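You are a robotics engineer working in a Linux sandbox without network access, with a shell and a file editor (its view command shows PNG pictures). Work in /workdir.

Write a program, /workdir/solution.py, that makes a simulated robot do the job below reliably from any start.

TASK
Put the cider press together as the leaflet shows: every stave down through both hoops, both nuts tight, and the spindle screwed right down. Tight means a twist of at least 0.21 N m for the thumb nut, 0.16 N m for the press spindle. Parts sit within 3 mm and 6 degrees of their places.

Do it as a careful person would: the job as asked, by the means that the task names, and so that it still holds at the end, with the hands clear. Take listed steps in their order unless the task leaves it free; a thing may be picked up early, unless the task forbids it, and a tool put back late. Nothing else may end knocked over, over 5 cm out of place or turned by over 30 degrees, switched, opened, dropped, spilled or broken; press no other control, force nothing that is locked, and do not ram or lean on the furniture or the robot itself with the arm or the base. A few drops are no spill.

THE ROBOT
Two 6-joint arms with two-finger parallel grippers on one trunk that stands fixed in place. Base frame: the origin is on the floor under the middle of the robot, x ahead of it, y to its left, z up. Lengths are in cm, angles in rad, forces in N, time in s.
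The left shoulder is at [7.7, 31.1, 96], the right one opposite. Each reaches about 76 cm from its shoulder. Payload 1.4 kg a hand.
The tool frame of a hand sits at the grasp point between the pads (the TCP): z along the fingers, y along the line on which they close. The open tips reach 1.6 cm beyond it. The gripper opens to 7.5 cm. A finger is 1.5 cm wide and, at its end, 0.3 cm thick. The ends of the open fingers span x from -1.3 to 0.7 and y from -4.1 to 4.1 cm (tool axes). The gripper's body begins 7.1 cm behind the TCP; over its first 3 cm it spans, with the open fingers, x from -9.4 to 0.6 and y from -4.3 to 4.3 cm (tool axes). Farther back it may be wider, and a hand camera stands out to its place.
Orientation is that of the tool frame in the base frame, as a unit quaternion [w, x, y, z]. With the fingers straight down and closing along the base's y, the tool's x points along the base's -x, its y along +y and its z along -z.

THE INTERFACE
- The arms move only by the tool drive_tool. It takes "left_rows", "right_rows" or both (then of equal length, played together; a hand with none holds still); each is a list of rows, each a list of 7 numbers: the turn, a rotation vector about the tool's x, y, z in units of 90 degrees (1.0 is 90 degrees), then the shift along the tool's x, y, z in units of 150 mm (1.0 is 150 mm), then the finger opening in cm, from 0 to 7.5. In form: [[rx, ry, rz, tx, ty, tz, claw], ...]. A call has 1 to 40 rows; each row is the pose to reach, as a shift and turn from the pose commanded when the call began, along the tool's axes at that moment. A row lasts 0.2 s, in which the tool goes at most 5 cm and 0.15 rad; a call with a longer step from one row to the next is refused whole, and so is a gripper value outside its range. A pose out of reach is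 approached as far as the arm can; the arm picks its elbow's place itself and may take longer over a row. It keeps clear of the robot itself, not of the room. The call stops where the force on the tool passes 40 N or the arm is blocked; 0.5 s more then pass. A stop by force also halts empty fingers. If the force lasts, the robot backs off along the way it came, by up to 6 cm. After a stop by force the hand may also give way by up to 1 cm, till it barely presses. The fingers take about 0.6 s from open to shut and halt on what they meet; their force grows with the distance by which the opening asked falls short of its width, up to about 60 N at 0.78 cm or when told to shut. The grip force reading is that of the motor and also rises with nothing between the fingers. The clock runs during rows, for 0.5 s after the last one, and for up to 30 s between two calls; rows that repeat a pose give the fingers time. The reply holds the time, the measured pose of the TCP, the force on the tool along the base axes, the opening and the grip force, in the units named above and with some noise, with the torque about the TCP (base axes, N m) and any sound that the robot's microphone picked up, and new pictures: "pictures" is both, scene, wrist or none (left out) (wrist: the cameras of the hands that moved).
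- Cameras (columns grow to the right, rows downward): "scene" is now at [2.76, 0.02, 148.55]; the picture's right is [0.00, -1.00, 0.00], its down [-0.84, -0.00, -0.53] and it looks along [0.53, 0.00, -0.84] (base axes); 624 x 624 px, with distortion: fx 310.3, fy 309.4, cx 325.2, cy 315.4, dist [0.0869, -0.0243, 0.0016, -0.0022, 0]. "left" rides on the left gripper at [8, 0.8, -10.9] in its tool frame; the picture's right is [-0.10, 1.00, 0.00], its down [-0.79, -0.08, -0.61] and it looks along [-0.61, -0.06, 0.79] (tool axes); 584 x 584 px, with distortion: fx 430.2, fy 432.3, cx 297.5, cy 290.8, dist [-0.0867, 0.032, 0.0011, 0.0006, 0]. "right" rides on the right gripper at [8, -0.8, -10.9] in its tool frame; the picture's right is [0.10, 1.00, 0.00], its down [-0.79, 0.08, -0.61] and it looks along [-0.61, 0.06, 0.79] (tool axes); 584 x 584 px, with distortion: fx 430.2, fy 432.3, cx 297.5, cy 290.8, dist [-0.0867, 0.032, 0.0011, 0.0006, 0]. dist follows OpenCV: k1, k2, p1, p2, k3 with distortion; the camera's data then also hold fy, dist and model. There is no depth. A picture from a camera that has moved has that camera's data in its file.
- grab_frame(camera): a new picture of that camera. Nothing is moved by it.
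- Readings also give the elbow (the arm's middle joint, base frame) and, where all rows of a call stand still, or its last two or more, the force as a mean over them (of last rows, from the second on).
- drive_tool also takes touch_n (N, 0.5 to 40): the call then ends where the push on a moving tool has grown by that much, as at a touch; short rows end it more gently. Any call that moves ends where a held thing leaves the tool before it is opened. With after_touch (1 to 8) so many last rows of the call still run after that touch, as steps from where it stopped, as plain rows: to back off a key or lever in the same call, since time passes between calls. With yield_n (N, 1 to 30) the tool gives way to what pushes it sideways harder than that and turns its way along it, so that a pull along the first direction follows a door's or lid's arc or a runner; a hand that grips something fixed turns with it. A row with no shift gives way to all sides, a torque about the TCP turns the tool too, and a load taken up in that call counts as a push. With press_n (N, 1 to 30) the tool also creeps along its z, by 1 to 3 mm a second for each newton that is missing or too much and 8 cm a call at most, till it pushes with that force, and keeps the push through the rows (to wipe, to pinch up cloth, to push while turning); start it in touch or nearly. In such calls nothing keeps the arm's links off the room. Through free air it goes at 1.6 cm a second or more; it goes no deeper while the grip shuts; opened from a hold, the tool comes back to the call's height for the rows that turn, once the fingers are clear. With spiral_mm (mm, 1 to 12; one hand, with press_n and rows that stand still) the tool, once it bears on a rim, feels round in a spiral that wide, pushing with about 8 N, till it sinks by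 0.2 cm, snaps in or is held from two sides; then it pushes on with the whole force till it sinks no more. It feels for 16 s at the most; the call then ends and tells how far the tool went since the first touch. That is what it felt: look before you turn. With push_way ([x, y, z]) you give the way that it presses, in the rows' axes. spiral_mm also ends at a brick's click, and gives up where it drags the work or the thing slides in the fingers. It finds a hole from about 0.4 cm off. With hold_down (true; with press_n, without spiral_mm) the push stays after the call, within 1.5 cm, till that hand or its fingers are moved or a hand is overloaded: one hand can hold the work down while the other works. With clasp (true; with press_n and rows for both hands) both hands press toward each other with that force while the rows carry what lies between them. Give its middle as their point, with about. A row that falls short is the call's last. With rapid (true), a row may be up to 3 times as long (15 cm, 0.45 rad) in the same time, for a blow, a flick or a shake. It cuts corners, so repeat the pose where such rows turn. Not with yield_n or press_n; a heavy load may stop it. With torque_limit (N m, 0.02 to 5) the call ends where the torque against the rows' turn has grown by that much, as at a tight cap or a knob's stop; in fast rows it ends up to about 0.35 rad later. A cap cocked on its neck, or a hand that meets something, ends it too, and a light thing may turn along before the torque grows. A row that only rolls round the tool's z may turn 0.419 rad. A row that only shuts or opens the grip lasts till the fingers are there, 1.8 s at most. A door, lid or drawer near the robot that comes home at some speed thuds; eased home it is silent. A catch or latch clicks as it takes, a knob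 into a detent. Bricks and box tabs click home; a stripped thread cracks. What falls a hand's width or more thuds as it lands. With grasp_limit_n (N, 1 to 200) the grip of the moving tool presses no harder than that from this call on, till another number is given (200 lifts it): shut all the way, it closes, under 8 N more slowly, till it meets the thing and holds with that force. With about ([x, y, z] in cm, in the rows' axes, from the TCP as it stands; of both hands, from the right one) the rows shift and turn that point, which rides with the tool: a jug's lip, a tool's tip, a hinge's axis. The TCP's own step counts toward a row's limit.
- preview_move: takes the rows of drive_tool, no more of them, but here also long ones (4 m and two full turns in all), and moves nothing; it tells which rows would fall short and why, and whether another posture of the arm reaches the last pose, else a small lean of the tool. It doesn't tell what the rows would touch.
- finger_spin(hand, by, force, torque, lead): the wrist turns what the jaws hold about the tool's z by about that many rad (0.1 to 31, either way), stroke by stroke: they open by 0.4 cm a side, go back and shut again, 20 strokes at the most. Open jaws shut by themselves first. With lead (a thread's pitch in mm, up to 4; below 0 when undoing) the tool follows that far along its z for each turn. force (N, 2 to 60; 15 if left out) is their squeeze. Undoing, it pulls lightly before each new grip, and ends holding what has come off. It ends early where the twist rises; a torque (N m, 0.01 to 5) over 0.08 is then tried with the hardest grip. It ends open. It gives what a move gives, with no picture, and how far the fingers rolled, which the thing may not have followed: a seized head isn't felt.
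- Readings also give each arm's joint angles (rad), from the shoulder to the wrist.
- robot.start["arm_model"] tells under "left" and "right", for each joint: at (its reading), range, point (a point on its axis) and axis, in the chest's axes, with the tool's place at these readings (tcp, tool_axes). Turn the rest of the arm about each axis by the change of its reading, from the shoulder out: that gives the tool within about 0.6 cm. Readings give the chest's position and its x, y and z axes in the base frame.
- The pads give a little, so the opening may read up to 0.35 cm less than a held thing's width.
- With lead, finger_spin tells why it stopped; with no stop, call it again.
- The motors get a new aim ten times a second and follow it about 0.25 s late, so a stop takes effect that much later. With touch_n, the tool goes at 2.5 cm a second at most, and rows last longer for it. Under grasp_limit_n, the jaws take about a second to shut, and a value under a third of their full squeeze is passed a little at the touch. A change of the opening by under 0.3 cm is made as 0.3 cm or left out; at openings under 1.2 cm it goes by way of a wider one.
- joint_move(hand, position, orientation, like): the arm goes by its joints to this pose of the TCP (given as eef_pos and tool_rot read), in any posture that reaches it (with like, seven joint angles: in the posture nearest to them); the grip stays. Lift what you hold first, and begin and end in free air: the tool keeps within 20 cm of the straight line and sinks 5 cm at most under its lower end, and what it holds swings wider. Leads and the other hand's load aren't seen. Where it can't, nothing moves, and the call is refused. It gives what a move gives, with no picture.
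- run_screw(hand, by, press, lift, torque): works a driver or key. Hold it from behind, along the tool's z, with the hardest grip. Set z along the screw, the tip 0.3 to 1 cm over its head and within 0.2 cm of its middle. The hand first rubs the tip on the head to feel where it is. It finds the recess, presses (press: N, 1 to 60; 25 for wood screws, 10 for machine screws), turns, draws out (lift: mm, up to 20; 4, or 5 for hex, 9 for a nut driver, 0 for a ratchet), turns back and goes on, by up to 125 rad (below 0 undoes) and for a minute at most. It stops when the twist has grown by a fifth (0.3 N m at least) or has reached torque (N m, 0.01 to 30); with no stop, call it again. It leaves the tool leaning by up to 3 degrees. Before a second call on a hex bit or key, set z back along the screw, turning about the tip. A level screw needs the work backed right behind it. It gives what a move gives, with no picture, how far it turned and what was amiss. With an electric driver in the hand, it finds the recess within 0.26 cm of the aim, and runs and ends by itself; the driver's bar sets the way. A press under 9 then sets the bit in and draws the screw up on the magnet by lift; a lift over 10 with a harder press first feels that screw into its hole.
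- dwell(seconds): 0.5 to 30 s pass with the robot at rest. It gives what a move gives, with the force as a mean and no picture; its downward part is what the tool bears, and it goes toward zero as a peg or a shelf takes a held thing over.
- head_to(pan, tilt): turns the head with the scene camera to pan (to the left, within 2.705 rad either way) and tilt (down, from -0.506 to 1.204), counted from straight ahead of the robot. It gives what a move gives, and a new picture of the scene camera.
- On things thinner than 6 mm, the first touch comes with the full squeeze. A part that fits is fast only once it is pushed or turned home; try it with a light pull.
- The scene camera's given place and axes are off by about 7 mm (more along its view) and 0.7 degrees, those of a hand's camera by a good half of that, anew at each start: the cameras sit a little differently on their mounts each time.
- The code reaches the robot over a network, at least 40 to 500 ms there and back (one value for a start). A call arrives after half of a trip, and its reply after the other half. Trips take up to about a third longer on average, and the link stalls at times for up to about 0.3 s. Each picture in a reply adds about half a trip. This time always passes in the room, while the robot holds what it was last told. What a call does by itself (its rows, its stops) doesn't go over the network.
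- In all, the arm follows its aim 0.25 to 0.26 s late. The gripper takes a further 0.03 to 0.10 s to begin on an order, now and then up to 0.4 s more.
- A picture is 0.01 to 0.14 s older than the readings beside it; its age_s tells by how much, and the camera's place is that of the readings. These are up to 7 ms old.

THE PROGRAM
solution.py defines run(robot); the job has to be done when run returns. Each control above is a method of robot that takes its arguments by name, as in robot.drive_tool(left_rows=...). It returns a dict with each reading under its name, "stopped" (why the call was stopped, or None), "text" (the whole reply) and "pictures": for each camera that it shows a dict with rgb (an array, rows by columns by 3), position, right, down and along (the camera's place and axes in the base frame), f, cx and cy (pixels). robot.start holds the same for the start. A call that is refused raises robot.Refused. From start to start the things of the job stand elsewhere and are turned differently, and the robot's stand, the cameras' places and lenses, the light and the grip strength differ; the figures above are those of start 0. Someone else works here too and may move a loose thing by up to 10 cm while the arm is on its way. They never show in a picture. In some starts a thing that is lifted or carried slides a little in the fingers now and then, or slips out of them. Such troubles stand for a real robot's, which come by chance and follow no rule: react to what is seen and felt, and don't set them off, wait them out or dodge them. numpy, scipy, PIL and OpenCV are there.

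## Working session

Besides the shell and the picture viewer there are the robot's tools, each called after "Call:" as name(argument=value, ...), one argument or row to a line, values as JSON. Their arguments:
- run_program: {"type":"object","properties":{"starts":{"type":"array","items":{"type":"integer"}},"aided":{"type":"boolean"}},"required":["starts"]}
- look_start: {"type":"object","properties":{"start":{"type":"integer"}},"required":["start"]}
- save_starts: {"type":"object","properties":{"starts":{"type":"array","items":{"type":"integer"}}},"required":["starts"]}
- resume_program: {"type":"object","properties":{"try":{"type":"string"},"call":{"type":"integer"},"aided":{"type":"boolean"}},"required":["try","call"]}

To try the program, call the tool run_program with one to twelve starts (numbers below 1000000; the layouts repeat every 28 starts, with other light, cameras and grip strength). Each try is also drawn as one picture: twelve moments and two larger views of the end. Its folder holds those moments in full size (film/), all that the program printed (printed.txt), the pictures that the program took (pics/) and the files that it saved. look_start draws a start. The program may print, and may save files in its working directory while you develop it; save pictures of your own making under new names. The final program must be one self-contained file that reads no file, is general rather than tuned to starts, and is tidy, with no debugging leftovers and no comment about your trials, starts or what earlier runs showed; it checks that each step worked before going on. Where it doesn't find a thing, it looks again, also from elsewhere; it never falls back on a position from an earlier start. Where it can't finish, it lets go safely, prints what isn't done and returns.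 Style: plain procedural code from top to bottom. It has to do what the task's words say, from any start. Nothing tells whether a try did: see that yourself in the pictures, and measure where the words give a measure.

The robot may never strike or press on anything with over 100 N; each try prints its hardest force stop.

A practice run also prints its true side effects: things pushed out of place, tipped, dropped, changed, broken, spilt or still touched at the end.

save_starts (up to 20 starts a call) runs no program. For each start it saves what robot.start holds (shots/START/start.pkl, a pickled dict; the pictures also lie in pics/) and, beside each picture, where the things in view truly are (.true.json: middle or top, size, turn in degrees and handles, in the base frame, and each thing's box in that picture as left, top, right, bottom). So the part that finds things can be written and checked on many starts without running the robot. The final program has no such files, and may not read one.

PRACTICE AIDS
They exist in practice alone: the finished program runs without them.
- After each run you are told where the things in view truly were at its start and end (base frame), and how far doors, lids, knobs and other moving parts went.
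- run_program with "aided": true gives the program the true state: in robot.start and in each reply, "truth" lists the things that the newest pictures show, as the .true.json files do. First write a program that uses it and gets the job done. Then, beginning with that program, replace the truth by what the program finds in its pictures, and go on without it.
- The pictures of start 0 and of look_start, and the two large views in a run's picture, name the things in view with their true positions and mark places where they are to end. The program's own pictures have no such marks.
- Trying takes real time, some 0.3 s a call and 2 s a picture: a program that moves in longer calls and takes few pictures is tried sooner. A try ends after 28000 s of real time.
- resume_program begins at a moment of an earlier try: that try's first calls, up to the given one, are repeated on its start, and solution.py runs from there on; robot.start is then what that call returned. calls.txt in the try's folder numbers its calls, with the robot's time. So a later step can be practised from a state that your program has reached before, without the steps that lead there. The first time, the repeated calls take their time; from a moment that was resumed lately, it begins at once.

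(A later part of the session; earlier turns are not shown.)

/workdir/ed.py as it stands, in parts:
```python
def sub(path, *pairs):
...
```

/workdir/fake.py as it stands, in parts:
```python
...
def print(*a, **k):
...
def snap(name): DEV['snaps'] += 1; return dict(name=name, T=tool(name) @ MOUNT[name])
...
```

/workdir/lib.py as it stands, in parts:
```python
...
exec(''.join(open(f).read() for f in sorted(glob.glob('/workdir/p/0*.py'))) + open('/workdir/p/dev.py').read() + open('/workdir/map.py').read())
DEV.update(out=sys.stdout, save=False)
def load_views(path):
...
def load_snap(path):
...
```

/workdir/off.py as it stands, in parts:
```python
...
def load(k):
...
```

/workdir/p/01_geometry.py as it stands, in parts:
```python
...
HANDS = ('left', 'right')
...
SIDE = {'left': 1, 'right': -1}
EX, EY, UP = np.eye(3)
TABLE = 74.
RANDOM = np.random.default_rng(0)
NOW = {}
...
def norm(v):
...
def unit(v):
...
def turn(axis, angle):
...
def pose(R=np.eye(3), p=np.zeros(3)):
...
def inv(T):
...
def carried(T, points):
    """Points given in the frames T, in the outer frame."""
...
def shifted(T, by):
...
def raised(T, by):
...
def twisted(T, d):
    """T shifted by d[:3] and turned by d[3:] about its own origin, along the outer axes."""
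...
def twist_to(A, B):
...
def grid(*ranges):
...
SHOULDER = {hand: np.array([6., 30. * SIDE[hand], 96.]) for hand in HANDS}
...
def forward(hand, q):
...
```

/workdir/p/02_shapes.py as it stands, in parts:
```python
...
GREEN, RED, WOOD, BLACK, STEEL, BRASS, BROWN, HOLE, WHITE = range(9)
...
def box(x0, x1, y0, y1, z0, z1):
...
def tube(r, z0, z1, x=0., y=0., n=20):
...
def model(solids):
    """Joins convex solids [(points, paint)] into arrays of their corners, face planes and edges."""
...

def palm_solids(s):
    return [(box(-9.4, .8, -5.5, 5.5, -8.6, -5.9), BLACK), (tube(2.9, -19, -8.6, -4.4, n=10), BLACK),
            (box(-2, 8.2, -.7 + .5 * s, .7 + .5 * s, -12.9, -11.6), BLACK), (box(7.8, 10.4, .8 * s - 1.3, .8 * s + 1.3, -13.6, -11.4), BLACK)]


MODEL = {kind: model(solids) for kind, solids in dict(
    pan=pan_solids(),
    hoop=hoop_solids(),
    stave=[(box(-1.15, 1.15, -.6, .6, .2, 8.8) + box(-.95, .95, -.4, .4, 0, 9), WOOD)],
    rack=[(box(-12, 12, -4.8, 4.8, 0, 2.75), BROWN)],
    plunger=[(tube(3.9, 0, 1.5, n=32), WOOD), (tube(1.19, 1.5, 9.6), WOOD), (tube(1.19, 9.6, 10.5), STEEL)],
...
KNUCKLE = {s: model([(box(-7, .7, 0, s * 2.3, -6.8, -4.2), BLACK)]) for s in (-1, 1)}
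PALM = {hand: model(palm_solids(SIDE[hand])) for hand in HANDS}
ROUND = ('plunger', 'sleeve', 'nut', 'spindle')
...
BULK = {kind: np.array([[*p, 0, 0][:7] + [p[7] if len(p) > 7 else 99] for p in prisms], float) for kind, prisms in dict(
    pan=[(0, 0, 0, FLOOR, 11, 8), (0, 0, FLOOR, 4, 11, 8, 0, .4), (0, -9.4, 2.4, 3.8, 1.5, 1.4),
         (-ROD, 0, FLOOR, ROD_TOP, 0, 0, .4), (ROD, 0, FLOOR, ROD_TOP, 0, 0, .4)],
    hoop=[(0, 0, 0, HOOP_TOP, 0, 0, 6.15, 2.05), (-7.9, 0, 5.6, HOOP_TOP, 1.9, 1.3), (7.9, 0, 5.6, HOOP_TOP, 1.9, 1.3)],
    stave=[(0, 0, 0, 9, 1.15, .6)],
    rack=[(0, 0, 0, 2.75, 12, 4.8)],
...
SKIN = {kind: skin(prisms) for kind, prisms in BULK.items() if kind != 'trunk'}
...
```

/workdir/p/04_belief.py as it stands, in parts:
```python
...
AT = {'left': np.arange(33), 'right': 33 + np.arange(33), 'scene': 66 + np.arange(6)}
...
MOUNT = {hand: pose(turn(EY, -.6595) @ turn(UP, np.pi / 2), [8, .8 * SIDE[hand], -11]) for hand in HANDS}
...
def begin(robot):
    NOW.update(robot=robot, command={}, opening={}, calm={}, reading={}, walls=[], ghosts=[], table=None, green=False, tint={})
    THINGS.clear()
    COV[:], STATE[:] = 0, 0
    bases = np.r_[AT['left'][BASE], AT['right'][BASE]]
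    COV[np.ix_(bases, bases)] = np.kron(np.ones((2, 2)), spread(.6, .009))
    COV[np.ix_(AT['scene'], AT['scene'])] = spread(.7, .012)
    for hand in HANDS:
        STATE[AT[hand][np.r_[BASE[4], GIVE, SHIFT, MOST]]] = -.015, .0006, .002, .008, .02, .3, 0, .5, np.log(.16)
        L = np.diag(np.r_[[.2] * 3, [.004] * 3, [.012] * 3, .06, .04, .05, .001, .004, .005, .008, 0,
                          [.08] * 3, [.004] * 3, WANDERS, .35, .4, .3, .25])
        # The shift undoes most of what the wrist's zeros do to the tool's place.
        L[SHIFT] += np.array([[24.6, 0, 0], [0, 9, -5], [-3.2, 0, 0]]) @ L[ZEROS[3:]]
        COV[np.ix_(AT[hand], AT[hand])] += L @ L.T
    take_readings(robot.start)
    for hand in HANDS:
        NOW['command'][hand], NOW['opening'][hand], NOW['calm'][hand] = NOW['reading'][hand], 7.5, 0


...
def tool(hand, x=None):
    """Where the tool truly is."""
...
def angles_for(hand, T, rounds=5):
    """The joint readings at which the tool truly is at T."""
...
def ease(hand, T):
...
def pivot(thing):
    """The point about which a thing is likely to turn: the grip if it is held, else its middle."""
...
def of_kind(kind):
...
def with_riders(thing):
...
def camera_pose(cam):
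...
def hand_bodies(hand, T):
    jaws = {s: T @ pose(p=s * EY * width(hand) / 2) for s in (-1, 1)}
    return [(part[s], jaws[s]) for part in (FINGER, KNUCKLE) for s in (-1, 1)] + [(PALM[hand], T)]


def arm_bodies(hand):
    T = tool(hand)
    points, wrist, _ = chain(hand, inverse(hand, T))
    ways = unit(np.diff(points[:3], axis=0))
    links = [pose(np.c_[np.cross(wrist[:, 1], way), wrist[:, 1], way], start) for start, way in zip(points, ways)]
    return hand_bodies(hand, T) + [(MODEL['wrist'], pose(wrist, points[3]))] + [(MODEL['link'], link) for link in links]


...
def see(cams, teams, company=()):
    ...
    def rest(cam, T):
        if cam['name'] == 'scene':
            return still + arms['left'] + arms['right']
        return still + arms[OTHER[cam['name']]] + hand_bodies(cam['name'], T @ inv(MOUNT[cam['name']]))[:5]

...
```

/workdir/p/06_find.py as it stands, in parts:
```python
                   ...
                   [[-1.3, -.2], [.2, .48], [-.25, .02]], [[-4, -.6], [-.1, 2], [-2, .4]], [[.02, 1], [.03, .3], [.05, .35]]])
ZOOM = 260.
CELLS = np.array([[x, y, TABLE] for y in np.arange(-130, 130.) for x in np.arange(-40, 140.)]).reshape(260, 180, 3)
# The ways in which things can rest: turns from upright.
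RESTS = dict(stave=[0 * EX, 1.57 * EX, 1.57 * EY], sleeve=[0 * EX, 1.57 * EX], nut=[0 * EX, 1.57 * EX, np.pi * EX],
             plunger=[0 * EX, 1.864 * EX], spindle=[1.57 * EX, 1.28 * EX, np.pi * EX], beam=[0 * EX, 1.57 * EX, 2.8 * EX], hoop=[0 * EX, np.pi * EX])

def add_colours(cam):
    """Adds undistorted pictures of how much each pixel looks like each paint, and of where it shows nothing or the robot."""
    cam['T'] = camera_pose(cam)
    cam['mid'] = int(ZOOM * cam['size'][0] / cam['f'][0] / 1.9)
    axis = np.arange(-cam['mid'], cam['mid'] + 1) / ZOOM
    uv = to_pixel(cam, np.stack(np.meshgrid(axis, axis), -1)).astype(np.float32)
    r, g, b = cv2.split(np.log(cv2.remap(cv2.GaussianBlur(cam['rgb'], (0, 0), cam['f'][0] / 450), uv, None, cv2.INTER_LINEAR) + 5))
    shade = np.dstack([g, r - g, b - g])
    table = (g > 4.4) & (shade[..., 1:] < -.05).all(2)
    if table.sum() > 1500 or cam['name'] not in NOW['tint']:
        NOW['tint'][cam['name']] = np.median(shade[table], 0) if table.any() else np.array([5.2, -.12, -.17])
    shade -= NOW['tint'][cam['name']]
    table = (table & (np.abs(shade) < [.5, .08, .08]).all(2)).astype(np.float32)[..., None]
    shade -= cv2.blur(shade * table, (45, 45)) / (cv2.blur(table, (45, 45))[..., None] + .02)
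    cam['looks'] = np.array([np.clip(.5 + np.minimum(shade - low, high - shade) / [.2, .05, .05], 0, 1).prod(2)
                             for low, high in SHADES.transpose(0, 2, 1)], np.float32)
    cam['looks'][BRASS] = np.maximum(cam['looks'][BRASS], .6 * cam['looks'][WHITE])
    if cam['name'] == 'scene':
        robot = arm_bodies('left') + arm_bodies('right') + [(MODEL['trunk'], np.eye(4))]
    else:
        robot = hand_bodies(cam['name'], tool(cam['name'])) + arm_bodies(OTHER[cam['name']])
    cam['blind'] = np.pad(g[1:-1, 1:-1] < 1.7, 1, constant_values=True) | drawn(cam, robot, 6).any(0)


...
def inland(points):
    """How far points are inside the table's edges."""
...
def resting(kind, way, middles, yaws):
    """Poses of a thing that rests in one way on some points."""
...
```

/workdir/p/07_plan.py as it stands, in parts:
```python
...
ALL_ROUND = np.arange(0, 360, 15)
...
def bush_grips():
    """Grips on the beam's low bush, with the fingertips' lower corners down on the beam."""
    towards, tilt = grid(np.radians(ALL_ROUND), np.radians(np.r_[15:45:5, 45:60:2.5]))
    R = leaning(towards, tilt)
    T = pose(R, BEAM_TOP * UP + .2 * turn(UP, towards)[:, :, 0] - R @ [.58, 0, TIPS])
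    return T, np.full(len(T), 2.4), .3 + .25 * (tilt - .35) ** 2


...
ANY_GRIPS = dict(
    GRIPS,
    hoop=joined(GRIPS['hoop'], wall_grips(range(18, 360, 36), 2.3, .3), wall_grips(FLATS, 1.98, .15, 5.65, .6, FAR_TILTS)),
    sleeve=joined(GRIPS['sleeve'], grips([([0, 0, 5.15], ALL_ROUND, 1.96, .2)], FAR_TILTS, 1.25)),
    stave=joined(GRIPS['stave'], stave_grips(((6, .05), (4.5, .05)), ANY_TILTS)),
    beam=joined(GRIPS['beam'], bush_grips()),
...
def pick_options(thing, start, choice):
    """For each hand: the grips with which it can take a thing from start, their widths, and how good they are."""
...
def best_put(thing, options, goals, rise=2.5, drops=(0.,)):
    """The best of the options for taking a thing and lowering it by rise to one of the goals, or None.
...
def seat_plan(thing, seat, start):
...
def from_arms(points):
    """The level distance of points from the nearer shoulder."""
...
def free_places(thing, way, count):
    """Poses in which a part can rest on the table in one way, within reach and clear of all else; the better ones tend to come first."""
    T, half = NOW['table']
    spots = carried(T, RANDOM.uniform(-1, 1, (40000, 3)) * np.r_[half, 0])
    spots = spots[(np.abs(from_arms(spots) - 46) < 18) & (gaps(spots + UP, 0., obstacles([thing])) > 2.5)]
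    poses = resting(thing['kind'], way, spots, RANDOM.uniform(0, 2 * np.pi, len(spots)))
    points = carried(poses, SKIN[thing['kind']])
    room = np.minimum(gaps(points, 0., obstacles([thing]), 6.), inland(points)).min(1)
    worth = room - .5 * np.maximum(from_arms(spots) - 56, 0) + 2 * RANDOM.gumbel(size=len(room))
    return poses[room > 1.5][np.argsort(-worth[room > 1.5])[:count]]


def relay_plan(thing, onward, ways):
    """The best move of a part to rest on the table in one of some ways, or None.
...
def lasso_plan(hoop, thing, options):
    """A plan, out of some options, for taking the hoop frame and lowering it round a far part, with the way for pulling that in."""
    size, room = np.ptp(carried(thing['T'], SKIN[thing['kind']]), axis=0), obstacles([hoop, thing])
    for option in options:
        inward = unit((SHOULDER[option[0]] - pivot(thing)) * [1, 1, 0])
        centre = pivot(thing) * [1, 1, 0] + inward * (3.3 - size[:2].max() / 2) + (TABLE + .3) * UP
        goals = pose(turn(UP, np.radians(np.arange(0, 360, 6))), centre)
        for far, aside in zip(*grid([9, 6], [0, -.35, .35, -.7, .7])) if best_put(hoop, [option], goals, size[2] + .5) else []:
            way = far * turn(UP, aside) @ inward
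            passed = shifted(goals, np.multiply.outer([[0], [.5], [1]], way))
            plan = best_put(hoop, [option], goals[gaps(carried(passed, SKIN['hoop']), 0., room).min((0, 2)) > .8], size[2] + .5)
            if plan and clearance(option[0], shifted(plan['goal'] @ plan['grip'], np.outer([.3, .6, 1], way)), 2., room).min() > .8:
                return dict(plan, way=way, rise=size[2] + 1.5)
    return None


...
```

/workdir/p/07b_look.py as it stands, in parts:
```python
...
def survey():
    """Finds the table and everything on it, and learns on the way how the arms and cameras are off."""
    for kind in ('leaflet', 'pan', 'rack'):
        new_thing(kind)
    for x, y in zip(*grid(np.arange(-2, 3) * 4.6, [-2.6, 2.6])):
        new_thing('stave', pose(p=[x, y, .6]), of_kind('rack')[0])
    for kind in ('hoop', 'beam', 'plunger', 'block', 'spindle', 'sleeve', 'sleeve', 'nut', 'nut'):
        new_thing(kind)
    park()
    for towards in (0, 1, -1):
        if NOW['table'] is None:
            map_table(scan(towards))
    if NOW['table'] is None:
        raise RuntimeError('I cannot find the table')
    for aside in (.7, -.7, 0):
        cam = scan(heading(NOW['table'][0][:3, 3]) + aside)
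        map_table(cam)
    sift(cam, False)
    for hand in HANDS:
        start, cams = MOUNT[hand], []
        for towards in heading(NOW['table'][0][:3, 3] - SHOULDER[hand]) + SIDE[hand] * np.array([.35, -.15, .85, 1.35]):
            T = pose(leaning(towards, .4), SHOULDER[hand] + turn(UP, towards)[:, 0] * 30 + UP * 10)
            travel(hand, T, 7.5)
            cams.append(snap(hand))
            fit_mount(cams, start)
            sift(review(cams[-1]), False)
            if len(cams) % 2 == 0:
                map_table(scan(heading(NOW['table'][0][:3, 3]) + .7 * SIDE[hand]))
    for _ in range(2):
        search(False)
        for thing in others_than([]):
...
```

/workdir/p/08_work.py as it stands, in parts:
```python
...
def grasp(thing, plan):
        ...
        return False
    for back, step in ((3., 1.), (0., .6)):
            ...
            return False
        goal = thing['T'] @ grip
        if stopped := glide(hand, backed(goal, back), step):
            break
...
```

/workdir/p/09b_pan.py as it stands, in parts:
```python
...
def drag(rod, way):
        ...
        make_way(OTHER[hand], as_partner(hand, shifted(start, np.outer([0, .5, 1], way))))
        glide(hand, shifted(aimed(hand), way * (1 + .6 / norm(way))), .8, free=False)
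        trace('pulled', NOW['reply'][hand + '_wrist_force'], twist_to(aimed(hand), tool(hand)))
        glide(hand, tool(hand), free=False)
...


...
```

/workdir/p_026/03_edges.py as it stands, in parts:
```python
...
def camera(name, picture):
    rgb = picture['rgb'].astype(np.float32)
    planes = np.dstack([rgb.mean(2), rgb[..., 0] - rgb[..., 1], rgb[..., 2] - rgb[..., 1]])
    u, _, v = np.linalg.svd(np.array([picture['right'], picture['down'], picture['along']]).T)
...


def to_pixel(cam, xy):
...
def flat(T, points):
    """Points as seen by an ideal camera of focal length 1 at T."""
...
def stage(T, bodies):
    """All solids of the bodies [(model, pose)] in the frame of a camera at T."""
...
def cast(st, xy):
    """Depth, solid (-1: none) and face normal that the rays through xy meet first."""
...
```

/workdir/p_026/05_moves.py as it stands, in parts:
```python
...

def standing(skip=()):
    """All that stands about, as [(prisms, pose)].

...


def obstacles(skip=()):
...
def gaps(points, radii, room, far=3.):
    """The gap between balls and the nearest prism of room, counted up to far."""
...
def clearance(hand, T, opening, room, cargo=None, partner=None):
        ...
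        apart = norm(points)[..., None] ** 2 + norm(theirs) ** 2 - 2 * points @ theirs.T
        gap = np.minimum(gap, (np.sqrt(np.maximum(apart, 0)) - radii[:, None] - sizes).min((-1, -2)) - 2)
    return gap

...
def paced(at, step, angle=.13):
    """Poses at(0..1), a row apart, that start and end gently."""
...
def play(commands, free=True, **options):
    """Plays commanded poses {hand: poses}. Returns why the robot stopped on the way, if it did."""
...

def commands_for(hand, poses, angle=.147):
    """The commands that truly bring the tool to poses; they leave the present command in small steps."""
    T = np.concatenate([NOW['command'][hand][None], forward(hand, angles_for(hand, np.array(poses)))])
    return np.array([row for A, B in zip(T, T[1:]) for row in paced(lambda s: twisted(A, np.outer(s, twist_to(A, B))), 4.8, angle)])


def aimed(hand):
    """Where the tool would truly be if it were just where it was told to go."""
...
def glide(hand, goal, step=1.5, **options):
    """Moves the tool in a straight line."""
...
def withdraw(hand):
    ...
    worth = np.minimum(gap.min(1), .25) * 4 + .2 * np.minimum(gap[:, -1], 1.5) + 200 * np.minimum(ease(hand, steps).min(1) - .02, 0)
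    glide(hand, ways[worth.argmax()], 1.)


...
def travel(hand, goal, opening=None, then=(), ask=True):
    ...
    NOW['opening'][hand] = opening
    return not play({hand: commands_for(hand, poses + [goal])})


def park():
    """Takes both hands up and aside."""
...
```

```bash
cd /workdir; cat ed.py; cp -r p p_029; cat > e8.py <<'E'
from ed import sub
sub('03_edges.py', """    rgb = picture['rgb'].astype(np.float32)
""", """    rgb = picture['rgb'].astype(np.float32) * NOW['gains'][name]
""")
sub('04_belief.py', "table=None, green=False, tint={})", "table=None, green=False, tint={},\n               gains=dict.fromkeys(AT, np.ones(3, np.float32)))")
sub('02_shapes.py', """def palm_solids(s):
    return [(box(-9.4, .8, -5.5, 5.5, -8.6, -5.9), BLACK), (tube(2.9, -19, -8.6, -4.4, n=10), BLACK),
            (box(-2, 8.2""", """def rig_solids(s):
    return [(box(-2, 8.2""",
"PALM = {hand: model(palm_solids(SIDE[hand])) for hand in HANDS}", """PALM = model([(box(-9.4, .8, -5.5, 5.5, -8.6, -5.9), BLACK), (tube(2.9, -19, -8.6, -4.4, n=10), BLACK)])
RIG = {hand: model(rig_solids(SIDE[hand])) for hand in HANDS}""")
sub('04_belief.py', "+ [(PALM[hand], T)]", "+ [(PALM, T)]", "return hand_bodies(hand, T) + [(MODEL['wrist'],", "return hand_bodies(hand, T) + [(RIG[hand], T), (MODEL['wrist'],",
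 "inv(MOUNT[cam['name']]))[:5]", "inv(MOUNT[cam['name']]))")
sub('06_find.py', '''def add_colours(cam):''', '''def balance(name, picture):
    """Takes out a camera's colour cast, by the grey parts of the robot that it sees."""
    cam = camera(name, picture)
    if name == 'scene':
        grey = grid(np.linspace(6, 15, 20), np.linspace(-18, 18, 40), [86])
    else:
        grey = carried(tool(name), np.transpose(grid([.7], np.linspace(-3, 3, 40), np.linspace(-7.5, -6.2, 20)))).T
    columns, rows = np.clip(to_pixel(cam, flat(camera_pose(cam), np.transpose(grey))), 0, cam['size'] - 1).astype(int).T
    colours = cv2.blur(cam['rgb'], (5, 5))[rows, columns] + 3
    NOW['gains'][name] = np.median(colours[:, 1:2] / colours, 0)


def add_colours(cam):''')
sub('07b_look.py', '''    park()
    for towards in (0, 1, -1):''', '''    for name, picture in NOW['reply']['pictures'].items():
        balance(name, picture)
    park()
    for towards in (0, 1, -1):''')
E
python e8.py; cat > t47.py <<'E'
exec(open('/workdir/lib.py').read())
class R: pass
rows=[]
for k in sorted(int(d) for d in os.listdir('/workdir/shots')):
    r=R(); r.start=pickle.load(open(f'/workdir/shots/{k}/start.pkl','rb')); begin(r)
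    for name in ('scene','left','right'):
        balance(name, r.start['pictures'][name])
        cam=camera(name,r.start['pictures'][name]); add_colours(cam)
        rows.append((k,name,*np.log(NOW['gains'][name])[[0,2]],*NOW['tint'][name],(cam['looks'][GREEN]>.5).mean()))
for name in ('scene','left','right'):
    A=np.array([r[2:] for r in rows if r[1]==name]); K=np.array([r[0] for r in rows if r[1]==name]); ok=A[:,-1]>.02
    print(name,len(A),ok.sum()); 
    for f in (np.min,np.median,np.max): print('  ',f(A[ok],0), f(A[:,:2],0))
    print('  ',K[ok][np.argsort(-A[ok,4])[:6]],np.sort(A[ok,4])[::-1][:6],K[ok][np.argsort(-A[ok,3])[:6]],np.sort(A[ok,3])[::-1][:6])
E
OMP_NUM_THREADS=1 python t47.py
```

```text
def sub(path, *pairs):
    s = open('/workdir/p/' + path).read()
    for a, b in zip(pairs[::2], pairs[1::2]):
        assert s.count(a) == 1, (path, s.count(a), a)
        s = s.replace(a, b)
    open('/workdir/p/' + path, 'w').write(s)
scene 88 88
   [-0.17 -0.24 4.91 -0.15 -0.24 0.05] [-0.17 -0.24]
   [-0.01 -0.01 5.16 -0.14 -0.21 0.08] [-0.01 -0.01]
   [0.28 0.11 5.50 -0.13 -0.20 0.14] [0.28 0.11]
   [247  11 227  27 252 246] [-0.20 -0.20 -0.20 -0.20 -0.20 -0.20] [ 11 253 247 246 252 208] [-0.13 -0.13 -0.13 -0.13 -0.14 -0.14]
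left 88 49
   [-0.19 -0.03 4.69 -0.22 -0.17 0.02] [-0.19 -0.06]
   [-0.03 0.08 5.24 -0.16 -0.11 0.15] [-0.03 0.16]
   [0.04 0.29 5.56 -0.05 -0.06 0.40] [0.14 0.29]
   [220 236 222 204 237 218] [-0.06 -0.06 -0.06 -0.06 -0.06 -0.06] [218 151 214  26  23 227] [-0.05 -0.07 -0.10 -0.14 -0.14 -0.14]
right 88 85
   [-0.11 -0.05 4.69 -0.16 -0.18 0.02] [-0.11 -0.05]
   [-0.00 0.05 5.27 -0.14 -0.14 0.25] [-0.00 0.05]
   [0.17 0.21 5.50 -0.06 -0.06 0.47] [0.17 0.23]
   [  1 240 223  25 222   7] [-0.06 -0.06 -0.07 -0.07 -0.07 -0.08] [  7  17 222  27 254  26] [-0.06 -0.06 -0.06 -0.07 -0.08 -0.08]
```

```bash
cd /workdir; cat > e9.py <<'E'
from ed import sub
s=open('/workdir/p/06_find.py').read()
a,b=s.index('def balance('),s.index('def add_colours(')
s=s[:a]+'''def balance(cam, points, colour):
    """Takes out a camera's colour cast from now on, by points that are mostly of a known colour."""
    xy = flat(camera_pose(cam), points)
    xy = xy[(np.abs(xy) < .95 * cam['size'] / cam['f'] / 2).all(1)]
    if cam['name'] != 'scene':
        xy = xy[cast(stage(MOUNT[cam['name']], hand_bodies(cam['name'], np.eye(4))), xy)[1] < 0]
    if len(xy) > 200:
        columns, rows = np.clip(to_pixel(cam, xy), 0, cam['size'] - 1).astype(int).T
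        gains = np.median(np.array(colour) / (cv2.blur(cam['rgb'], (3, 3))[rows, columns] + 3), 0)
        NOW['gains'][cam['name']] = NOW['gains'][cam['name']] * (gains / gains[1]).astype(np.float32)


'''+s[b:]
open('/workdir/p/06_find.py','w').write(s)
sub('07b_look.py', '''    for name, picture in NOW['reply']['pictures'].items():
        balance(name, picture)
    park()
''', '''    balance(snap('scene'), np.transpose(grid(np.linspace(6, 15, 20), np.linspace(-18, 18, 40), [86])), TRUNK_GREY)
    park()
''', '''            cams.append(snap(hand))
''', '''            balance(snap(hand), CELLS[NOW['green']], TABLE_GREEN)
            cams.append(snap(hand))
''')
sub('06_find.py', "ZOOM = 260.\n", "TRUNK_GREY, TABLE_GREEN = (120, 120, 120), (158, 182, 148)\nZOOM = 260.\n")
E
python e9.py; cat t6.py | head -60
```

```text
from off import *
def make_things():
    for kind in ('leaflet', 'pan', 'rack'): t = new_thing(kind)
    for x, y in zip(*grid(np.arange(-2, 3) * 4.6, [-2.6, 2.6])): new_thing('stave', pose(p=[x, y, .6]), t)
    for kind in ('hoop', 'beam', 'plunger', 'block', 'spindle', 'sleeve', 'sleeve', 'nut', 'nut'): new_thing(kind)
def errors(truth):
    s = ''; pan = of_kind('pan')[0]['T']; Tp = [T for kk, T, _ in truth if kk == 'pan'][0]
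    for t in THINGS:
        if t['lost']: s += ' LOST ' + t['kind']; continue
        tr = [T for kk, T, _ in truth if kk == t['kind'] and kk not in ('spindle', 'nut')]
        if tr:
            T = min(tr, key=lambda T: norm(T[:3, 3] - t['T'][:3, 3])); d = twist_to(T, t['T'])
            yaw = 0 if t['kind'] in ROUND else wrapped(d[5], 2 * np.pi if t['kind'] == 'pan' else np.pi)
            if norm(d[:3]) > 3.5 or abs(yaw) > .1: s += ' BAD %s %s' % (t['kind'], d)
    return s + ' pan%s' % (pan[:3, 3] - Tp[:3, 3])
for k in map(int, sys.argv[1:]):
    L = load(k); make_things(); t0 = time.time(); DEV['out'] = open(f'f/det{k}.txt', 'w')
    for i in (1, 2, 3): map_table(view(L[i]))
    e0 = L[2 if k == 11 else 3]; scene = view(e0); add_colours(scene); truth = true_things(L)
    sift(scene, False); s = 'scene:' + errors(truth)
    for h, order in (('left', (5, 4, 6, 7)), ('right', (9, 8, 10, 11))):
        cams = []
        for i in order:
            cam = view(L[i]); cams.append(cam); fit_mount(cams, MOUNT0[h]); sift(review(cam), False)
    take_readings(e0['reply'])
    print(k, '%.0fs' % (time.time() - t0), s, '| hands:', errors(truth), 'unchecked', [t['kind'] for t in THINGS if not t['checked'] and t['kind'] != 'stave'], [l.split()[3] for l in open(f'f/det{k}.txt') if 'refuted' in l], 'front %.1f' % (norm(NOW['table'][0][:2, 3] @ NOW['table'][0][:2, :1]) - NOW['table'][1][0]), NOW['table'][1] * 2, flush=True)
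    pickle.dump((THINGS, NOW['table'], NOW['walls']), open(f'd/things{k}.pkl', 'wb'))
    cam = scene; im = cam['rgb'][..., ::-1].astype(np.uint8).copy(); im = cv2.resize(im, None, fx=1.5, fy=1.5); B = bodies_of(others_than([])); e = outline(cam, camera_pose(cam), B, len(B), 2.5)
    for p in (e['uv'] + .5) * 1.5 - .5: im[int(p[1] + .5), int(p[0] + .5)] = 255, 0, 0
    T, half = NOW['table']; cv2.polylines(im, [(to_pixel(cam, flat(camera_pose(cam), carried(T, np.array([[-1, -1, 0], [1, -1, 0], [1, 1, 0], [-1, 1, 0]]) * np.r_[half, 0]))) * 1.5).astype(np.int32)], True, (0, 255, 255))
    cv2.imwrite(f'v/det{k}.png', im[280:640, 120:860])
```

```bash
cd /workdir; sed -i "s/^DEV.update(out=sys.stdout, save=False)/DEV.update(out=sys.stdout, save=False); NOW['gains'] = dict.fromkeys(AT, 1.)/" lib.py; for r in 029_start154 029_start144 029_start168 029_start145 029_start147 029_start166; do echo $r; grep -E "DRAG|pulled|pan at|STOP.*force" runs/$r/out.txt | cut -c1-150 | sed 's/ 0.00\]/]/; s/-\?0.00 //g'; done
```

```text
029_start154
[51 116] DRAGS 1 21.46 ((-8.50 [-19.00]) (8.50 [-7.50 12.99])) 17.25 (plunger)
[64 157] DRAG -8.50 [-2.33 -8.69] (right 0.02)
[71 184] pulled (8.40 7.50 -3.10) [-0.38 1.38 -0.17 0.02 0.01 0.08]
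[79 199] pan at [55.17 -15.12 73.89] [-0.29 1.10 -0.10 0.13] 21.54
[79 199] DRAG -8.50 [6.00 -10.39] (right 0.02)
[86 219] STOP (right) stopped in row 7 (right hand): the force on the tool passed its limit at 40 N (the readings are from after the stop); the comman
[86 219] pulled (2.80 2.60 -1.60) [-0.00]
[94 234] pan at [55.42 -15.57 73.92] [-0.39 0.05 -0.01 -0.01 -0.01 -0.02] 22.49
[94 234] DRAG -8.50 [6.00 -10.39] (right 0.02)
[101 259] pulled (-9.10 5.50 1.90) [-0.39 0.47 -0.21 0.01 0.02 0.01]
[109 274] pan at [57.15 -22.11 73.89] [-1.36 0.87 -0.06 0.08] 28.68
[109 274] DRAG 8.50 [-4.50 7.79] (right 0.02)
[116 297] pulled (8.60 -8.60 0.10) [1.65 -2.22 -0.04 -0.03 -0.02 -0.13]
[124 311] pan at [56.98 -17.56 73.93] [1.25 -0.55 0.04 0.17] 22.89
[124 311] DRAG 8.50 [-5.20 3.00] (right 0.02)
[131 335] pulled (10.30 -2.50 0.50) [1.03 -1.26 0.17 -0.01 -0.03 -0.06]
[139 352] pan at [54.62 -15.77 73.93] [0.50 0.02 0.06] 19.78
[139 352] DRAGS 0 19.78 ((-8.50 [-2.12 2.12])) 17.23 ()
[157 409] DRAG -8.50 [-2.12 2.12] (right 0.02)
[164 436] pulled (5.90 -9.00 -0.30) [0.30 -1.88 0.25 -0.03 -0.03 -0.08]
[172 453] pan at [53.39 -15.57 73.94] [0.17 -0.06 -0.01 -0.01] 18.74
[172 453] DRAG -8.50 [-1.50 2.60] (right 0.02)
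[179 476] pulled (8.10 -16.90 1.90) [1.41 -2.73 0.11 -0.03 -0.02 -0.15]
[187 493] pan at [53.08 -15.60 73.93] [-0.03 -0.06 -0.02 -0.02] 18.55
[187 493] DRAG 8.50 [-2.12 2.12] (right 0.02)
[195 521] pulled (11.90 -6.70 -0.20) [1.99 -1.55 0.19 -0.02 -0.03 -0.11]
[204 543] pan at [52.93 -15.07 73.95] [0.19 -0.11 -0.03 0.02] 18.07
[204 543] DRAG -8.50 [-2.12 2.12] (right 0.02)
[211 567] pulled (2.50 -12.40 0.70) [1.52 -2.35 0.09 -0.04 -0.01 -0.13]
[220 588] pan at [52.36 -15.41 73.93] [0.06 -0.13 -0.03 -0.02] 17.89
029_start144
[32 64] DRAGS 0 25.49 ((-8.50 [-12.00]) (8.50 [-10.39 -6.00]) (8.50 [-0.78 2.90])) 8.49 (plunger)
[45 113] DRAG -8.50 [-12.00 0.00] (left 0.02)
[52 140] pulled (7.70 -0.60 0.00) [0.21 0.52 -0.45 0.01 0.02]
[61 158] pan at [59.30 1.29 73.88] [1.60 0.46 -0.09 0.01 0.10] 16.97
[61 158] DRAG 8.50 [-12.99 -7.50] (right 0.02)
[69 186] pulled (7.80 3.10 -1.00) [0.07 0.46 -0.31 0.02 0.01 0.01]
[77 201] pan at [52.75 -4.59 73.87] [1.83 0.07 -0.03 -0.10] 11.58
[77 201] DRAG -8.50 [-2.60 1.50] (left 0.02)
[85 223] pulled (8.20 -5.50 -0.30) [0.43 -0.51 0.21 -0.02 -0.02 -0.02]
[94 241] pan at [51.51 -2.96 73.96] [0.42 0.26 0.08 0.03] 9.52
[94 241] DRAG 8.50 [-0.78 2.90] (left 0.02)
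[101 259] pulled (3.20 -15.70 0.20) [-0.52 -2.57 0.62 -0.04 -0.02 -0.10]
[110 277] pan at [50.31 -2.28 73.85] [0.12 -0.11 -0.01 -0.02] 7.92
[110 277] DRAG -8.50 [-0.78 2.90] (right 0.02)
[117 296] pulled (-11.90 -19.10 13.40) [0.63 -2.74 -0.26 -0.06 0.01 -0.11]
[128 316] pan at [50.36 -2.39 73.90] [0.07 -0.03 0.03 0.01] 8.02
029_start168
[32 60] DRAGS 0 30.18 ((8.50 [-8.69 2.33]) (-8.50 [-12.00]) (8.50 [-2.60 1.50])) 11.59 (plunger)
[45 105] DRAG 8.50 [-11.59 3.11] (right 0.02)
[52 128] pulled (5.80 -8.70 0.40) [0.52 -2.14 -0.13 -0.02 -0.01 -0.09]
[61 144] pan at [62.11 -6.39 74.00] [1.09 -0.32 -0.01 -0.07] 28.67
[61 144] DRAG -8.50 [-11.59 3.11] (right 0.02)
[69 174] pulled (8.50 2.90 -0.80) [0.69 -0.29 0.05 -0.02 -0.02]
[78 191] pan at [55.48 -4.17 73.99] [0.61 0.10 0.01 0.06] 14.47
[78 191] DRAG 8.50 [-2.90 -0.78] (left 0.02)
[85 209] pulled (7.60 -3.40 0.00) [0.85 0.10 0.18 -0.01 -0.03 0.02]
029_start145
[30 61] DRAGS 0 17.21 ((8.50 [-15.00]) (-8.50 [-8.49 8.49])) (plunger)
[43 111] DRAG 8.50 [-15.00 0.00] (left 0.02)
[50 138] pulled (10.40 -0.50 -2.80) [0.89 1.16 -0.51 0.02 -0.01 0.05]
[59 157] pan at [49.57 -5.19 73.96] [1.57 -0.70 -0.06 -0.08] 14.96
[59 157] DRAG -8.50 [-10.39 6.00] (left 0.02)
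[66 180] pulled (5.60 -0.70 -1.30) [0.51 0.99 -0.39 0.03 0.06]
[75 200] pan at [44.24 -0.56 73.98] [1.09 -0.49 0.03 0.01 0.07] 1.95
[75 200] DRAG -8.50 [-0.78 2.90] (left 0.02)
[83 227] pulled (3.90 -11.30 -0.30) [0.04 -1.75 0.11 -0.03 0.01 -0.08]
[92 247] pan at [44.33 1.01 73.96] [0.61 0.01 -0.01 0.07] 1.05
029_start147
[28 55] DRAGS 1 15.05 ((-8.50 [-15.00]) (-8.50 [-2.12 2.12])) 12.67 (plunger)
[34 87] DRAG -8.50 [-15.00] (left 0.02)
[41 114] STOP (left) stopped in row 7 (left hand): the force on the tool passed its limit at 40 N (the readings are from after the stop); the commande
[41 114] pulled (-3.00 2.70 2.00) [0.00]
[49 126] pan at [55.26 3.58 73.92] [-0.18 0.52 -0.08 -0.01 -0.02] 14.55
[49 126] DRAG -8.50 [-6.00] (right 0.02)
[56 148] pulled (-4.60 7.10 -0.10) [-1.57 1.29 0.05 0.03 0.02 0.09]
[65 164] pan at [53.82 0.92 73.92] [0.09 0.45 0.03] 10.76
[65 164] DRAG 8.50 [0.78 -2.90] (left 0.02)
[72 186] pulled (-8.80 13.70 7.20) [-0.08 1.43 -0.32 0.03 0.03 0.03]
[82 208] pan at [54.81 0.53 73.92] [-0.04 0.84 -0.01 -0.01] 12.79
[82 208] DRAG -8.50 [-9.00] (right 0.02)
[89 229] pulled (-8.70 5.00 0.30) [-1.70 1.18 -0.12 0.03 0.02 0.11]
[98 249] pan at [52.87 -3.73 73.88] [0.08 0.82 -0.05 0.06] 11.35
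[98 249] DRAG -8.50 [-0.78 2.90] (left 0.02)
[106 275] pulled (2.50 -9.40 -0.20) [-0.23 -0.59 0.14 -0.02 -0.02]
[115 294] pan at [51.56 -2.51 73.92] [-0.10 -0.37 0.04 0.01 -0.02] 9.39
[115 294] DRAGS 0 9.39 () () ()
029_start166
[34 69] DRAGS 0 13.94 ((-8.50 [-8.69 2.33])) 6.30 (sleeve)
[48 124] DRAG -8.50 [-8.69 2.33] (left 0.02)
[55 144] pulled (14.70 -5.60 -0.80) [1.41 -1.46 0.07 -0.03 -0.02 -0.09]
[63 158] pan at [52.49 31.45 73.96] [-0.77 -1.53 -0.04 -0.19] 6.30
```

```bash
cd /workdir; cat > t45.py <<'E'
exec(open('/workdir/lib.py').read())
load_snap('/workdir/runs/029_start144/snap_pan.pkl')
hoop=of_kind('hoop')[0]; thing=max(of_kind('sleeve'),key=lambda t:from_arms(pivot(t))); leaf=of_kind('leaflet')[0]
print(carried(inv(leaf['T']),[thing['T'][:3,3]]))
size=np.ptp(carried(thing['T'], SKIN[thing['kind']]), axis=0); room=obstacles([hoop,thing])
for option in pick_options(hoop,hoop['T'],ANY_GRIPS):
  inward = unit((SHOULDER[option[0]] - pivot(thing)) * [1, 1, 0])
  for c in (3.3,3.6):
   for z in (.3,1.):
    centre = pivot(thing) * [1, 1, 0] + inward * (c - size[:2].max() / 2) + (TABLE + z) * UP
    goals = pose(turn(UP, np.radians(np.arange(0, 360, 6))), centre)
    print(option[0],len(option[1]),c,z,gaps(carried(goals,SKIN['hoop']),0.,room).min(1).max(), (p:=best_put(hoop,[option],goals,size[2]+.5)) and p['worth'], [(p:=best_put(hoop,[(option[0],*ANY_GRIPS['hoop'][:2], -ANY_GRIPS['hoop'][2])],goals,r)) and p['worth'] for r in (6.1,2)])
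E
OMP_NUM_THREADS=1 python t45.py
```

```text
[[-3.96 -8.58 -0.15]]
right 86 3.3 0.3 0.059334953906174714 0.21749153939911733 [np.float64(0.3873109888545986), np.float64(0.38769011682043364)]
right 86 3.3 1.0 0.060523185804028046 None [np.float64(0.3879734643466958), np.float64(0.4035637381660324)]
right 86 3.6 0.3 0.3512830592851417 0.2957549342978386 [np.float64(0.38769011682043364), np.float64(0.4051531910118513)]
right 86 3.6 1.0 0.35247129118299503 0.2709612118866691 [np.float64(0.4035637381660324), np.float64(0.4035637381660324)]
```

```bash
cd /workdir; cat > e10.py <<'E'
from ed import sub
# arms keep farther apart; retreat after a stop; no infeasible withdrawing
sub('05_moves.py', ".min((-1, -2)) - 2)", ".min((-1, -2)) - ARMS_APART)",
"def standing(skip=()):", "ARMS_APART = 5.\n\n\ndef standing(skip=()):",
"""    glide(hand, ways[worth.argmax()], 1.)
""", """    if ease(hand, ways[worth.argmax()]) > -.02:
        glide(hand, ways[worth.argmax()], 1.)
""",
"""    return not play({hand: commands_for(hand, poses + [goal])})
""", """    commands = np.concatenate([NOW['command'][hand][None], commands_for(hand, poses + [goal])])
    if stopped := play({hand: commands[1:]}):
        reached = norm(commands[:, :3, 3] - NOW['reading'][hand][:3, 3]).argmin()
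        play({hand: small_steps(hand, commands[:max(reached, 1)][:-6:-1])})
    return not stopped
""",
'''def commands_for(hand, poses, angle=.147):
    """The commands that truly bring the tool to poses; they leave the present command in small steps."""
    T = np.concatenate([NOW['command'][hand][None], forward(hand, angles_for(hand, np.array(poses)))])
    return np.array([row for A, B in zip(T, T[1:]) for row in paced(lambda s: twisted(A, np.outer(s, twist_to(A, B))), 4.8, angle)])
''', '''def small_steps(hand, commands, angle=.147):
    """Fills in commands wherever the step from the one before is too long for a row."""
    T = np.concatenate([NOW['command'][hand][None], commands])
    return np.array([row for A, B in zip(T, T[1:]) for row in paced(lambda s: twisted(A, np.outer(s, twist_to(A, B))), 4.8, angle)])


def commands_for(hand, poses, angle=.147):
    """The commands that truly bring the tool to poses."""
    return small_steps(hand, forward(hand, angles_for(hand, np.array(poses))), angle)
''')
# bush grip
sub('07_plan.py', "towards, tilt = grid(np.radians(ALL_ROUND), np.radians(np.r_[15:45:5, 45:60:2.5]))",
 "towards, tilt = grid(np.radians(np.r_[60:121:7.5, 240:301:7.5]), np.radians(np.r_[15:45:5, 45:60:2.5]))",
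 "BEAM_TOP * UP + .2 * turn(UP, towards)[:, :, 0] - R @", "BEAM_TOP * UP - R @")
sub('08_work.py', """        goal = thing['T'] @ grip
""", """        # The beam's bush is so low that the fingertips have to bear on the beam.
        goal = raised(thing['T'] @ grip, -.4 * (thing['kind'] == 'beam' and plan['across'] < 3))
""")
# rack top as a place
sub('07_plan.py', '''    """Poses in which a part can rest on the table in one way, within reach and clear of all else; the better ones tend to come first."""
    T, half = NOW['table']
    spots = carried(T, RANDOM.uniform(-1, 1, (40000, 3)) * np.r_[half, 0])
    spots = spots[(np.abs(from_arms(spots) - 46) < 18) & (gaps(spots + UP, 0., obstacles([thing])) > 2.5)]
    poses = resting(thing['kind'], way, spots, RANDOM.uniform(0, 2 * np.pi, len(spots)))
    points = carried(poses, SKIN[thing['kind']])
    room = np.minimum(gaps(points, 0., obstacles([thing]), 6.), inland(points)).min(1)
    worth = room - .5 * np.maximum(from_arms(spots) - 56, 0) + 2 * RANDOM.gumbel(size=len(room))
    return poses[room > 1.5][np.argsort(-worth[room > 1.5])[:count]]
''', '''    """Poses in which a part can rest in one way, within reach and clear of all else; the better ones tend to come first.

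    The beam can also lie on the empty rack.
    """
    rack, places = of_kind('rack')[0], []
    floors = [(*NOW['table'], 40000, obstacles([thing]))]
    if thing['kind'] == 'beam' and len(with_riders(rack)) == 1:
        floors.append((raised(rack['T'], BULK['rack'][0, 3]), BULK['rack'][0, 4:6] - 2.5, count, obstacles([thing, rack])))
    for T, half, samples, room in floors:
        spots = carried(T, RANDOM.uniform(-1, 1, (samples, 3)) * np.r_[half, 0])
        spots = spots[(np.abs(from_arms(spots) - 46) < 18) & (gaps(spots + UP, 0., room) > 2.5)]
        poses = resting(thing['kind'], way, spots, RANDOM.uniform(0, 2 * np.pi, len(spots)))
        points = carried(poses, SKIN[thing['kind']])
        gap = np.minimum(gaps(points, 0., room, 6.), inland(points)).min(1)
        worth = gap - .5 * np.maximum(from_arms(spots) - 56, 0) + 2 * RANDOM.gumbel(size=len(gap))
        places.append(poses[gap > 1.5][np.argsort(-worth[gap > 1.5])[:count]])
    return np.concatenate(places)
''',
'''    for option in options:
        inward = unit((SHOULDER[option[0]] - pivot(thing)) * [1, 1, 0])
        centre = pivot(thing) * [1, 1, 0] + inward * (3.3 - size[:2].max() / 2) + (TABLE + .3) * UP
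''', '''    for inner, outer, option in [(*margins, option) for margins in ((3.3, .8), (3.5, .1), (3.65, -.3)) for option in options]:
        inward = unit((SHOULDER[option[0]] - pivot(thing)) * [1, 1, 0])
        centre = pivot(thing) * [1, 1, 0] + inward * (inner - size[:2].max() / 2) + (TABLE + .3) * UP
''', '''            plan = best_put(hoop, [option], goals[gaps(carried(passed, SKIN['hoop']), 0., room).min((0, 2)) > .8], size[2] + .5)
''', '''            free = (gaps(carried(passed, SKIN['hoop']), 0., room).min(2) > [[outer], [.8], [.8]]).all(0)
            plan = best_put(hoop, [option], goals[free], size[2] + .5)
''')
# drags
sub('09b_pan.py', """        glide(hand, shifted(aimed(hand), way * (1 + .6 / norm(way))), .8, free=False)
""", """        # The hand lifts a little, so that it cannot wedge the pan against the table, and then makes up for its own give.
        if not glide(hand, shifted(aimed(hand), way + .6 * unit(way) + .7 * UP), .8, free=False):
            short = (start - tool(hand))[:3, 3] * [1, 1, 0] + way + .5 * unit(way)
            glide(hand, shifted(aimed(hand), unit(short) * min(norm(short), 2.5)), .5, free=False)
""")
E
python e10.py; cat > t45.py <<'E'
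exec(open('/workdir/lib.py').read())
import time
for tag in ('survey','pan'):
  load_snap('/workdir/runs/029_start144/snap_%s.pkl'%tag)
  hoop=of_kind('hoop')[0]; thing=max(of_kind('sleeve'),key=lambda t:from_arms(pivot(t)))
  p=lasso_plan(hoop,thing,pick_options(hoop,hoop['T'],ANY_GRIPS)); print(p and (p['worth'],p['way'],p['goal'][:3,3]))
seats=load_snap('/workdir/runs/029_start154/snap_sleeve.pkl')
thing=of_kind('beam')[0]; thing['tries']=1
for k in range(3):
  t0=time.time(); p=relay_plan(thing, lambda T: seat_plan(thing, seats['beam'][0], T), RESTS['beam'][:1]); print(p and (p['hand'],p['worth'],p['across'],p['goal'][:3,3]), time.time()-t0)
E
OMP_NUM_THREADS=1 python t45.py
```

```text
None
(np.float64(0.2620706429553877), array([-8.76, -2.06, 0.00]), array([76.70, -13.38, 74.30]))
('left', np.float64(0.42558923114599256), np.float64(2.4), array([52.12, 16.82, 76.72])) 8.179959297180176
('left', np.float64(0.41142351739509253), np.float64(2.4), array([52.52, 18.18, 76.72])) 7.6655778884887695
('left', np.float64(0.42124116412033447), np.float64(2.4), array([51.01, 19.60, 76.71])) 7.459610223770142
```

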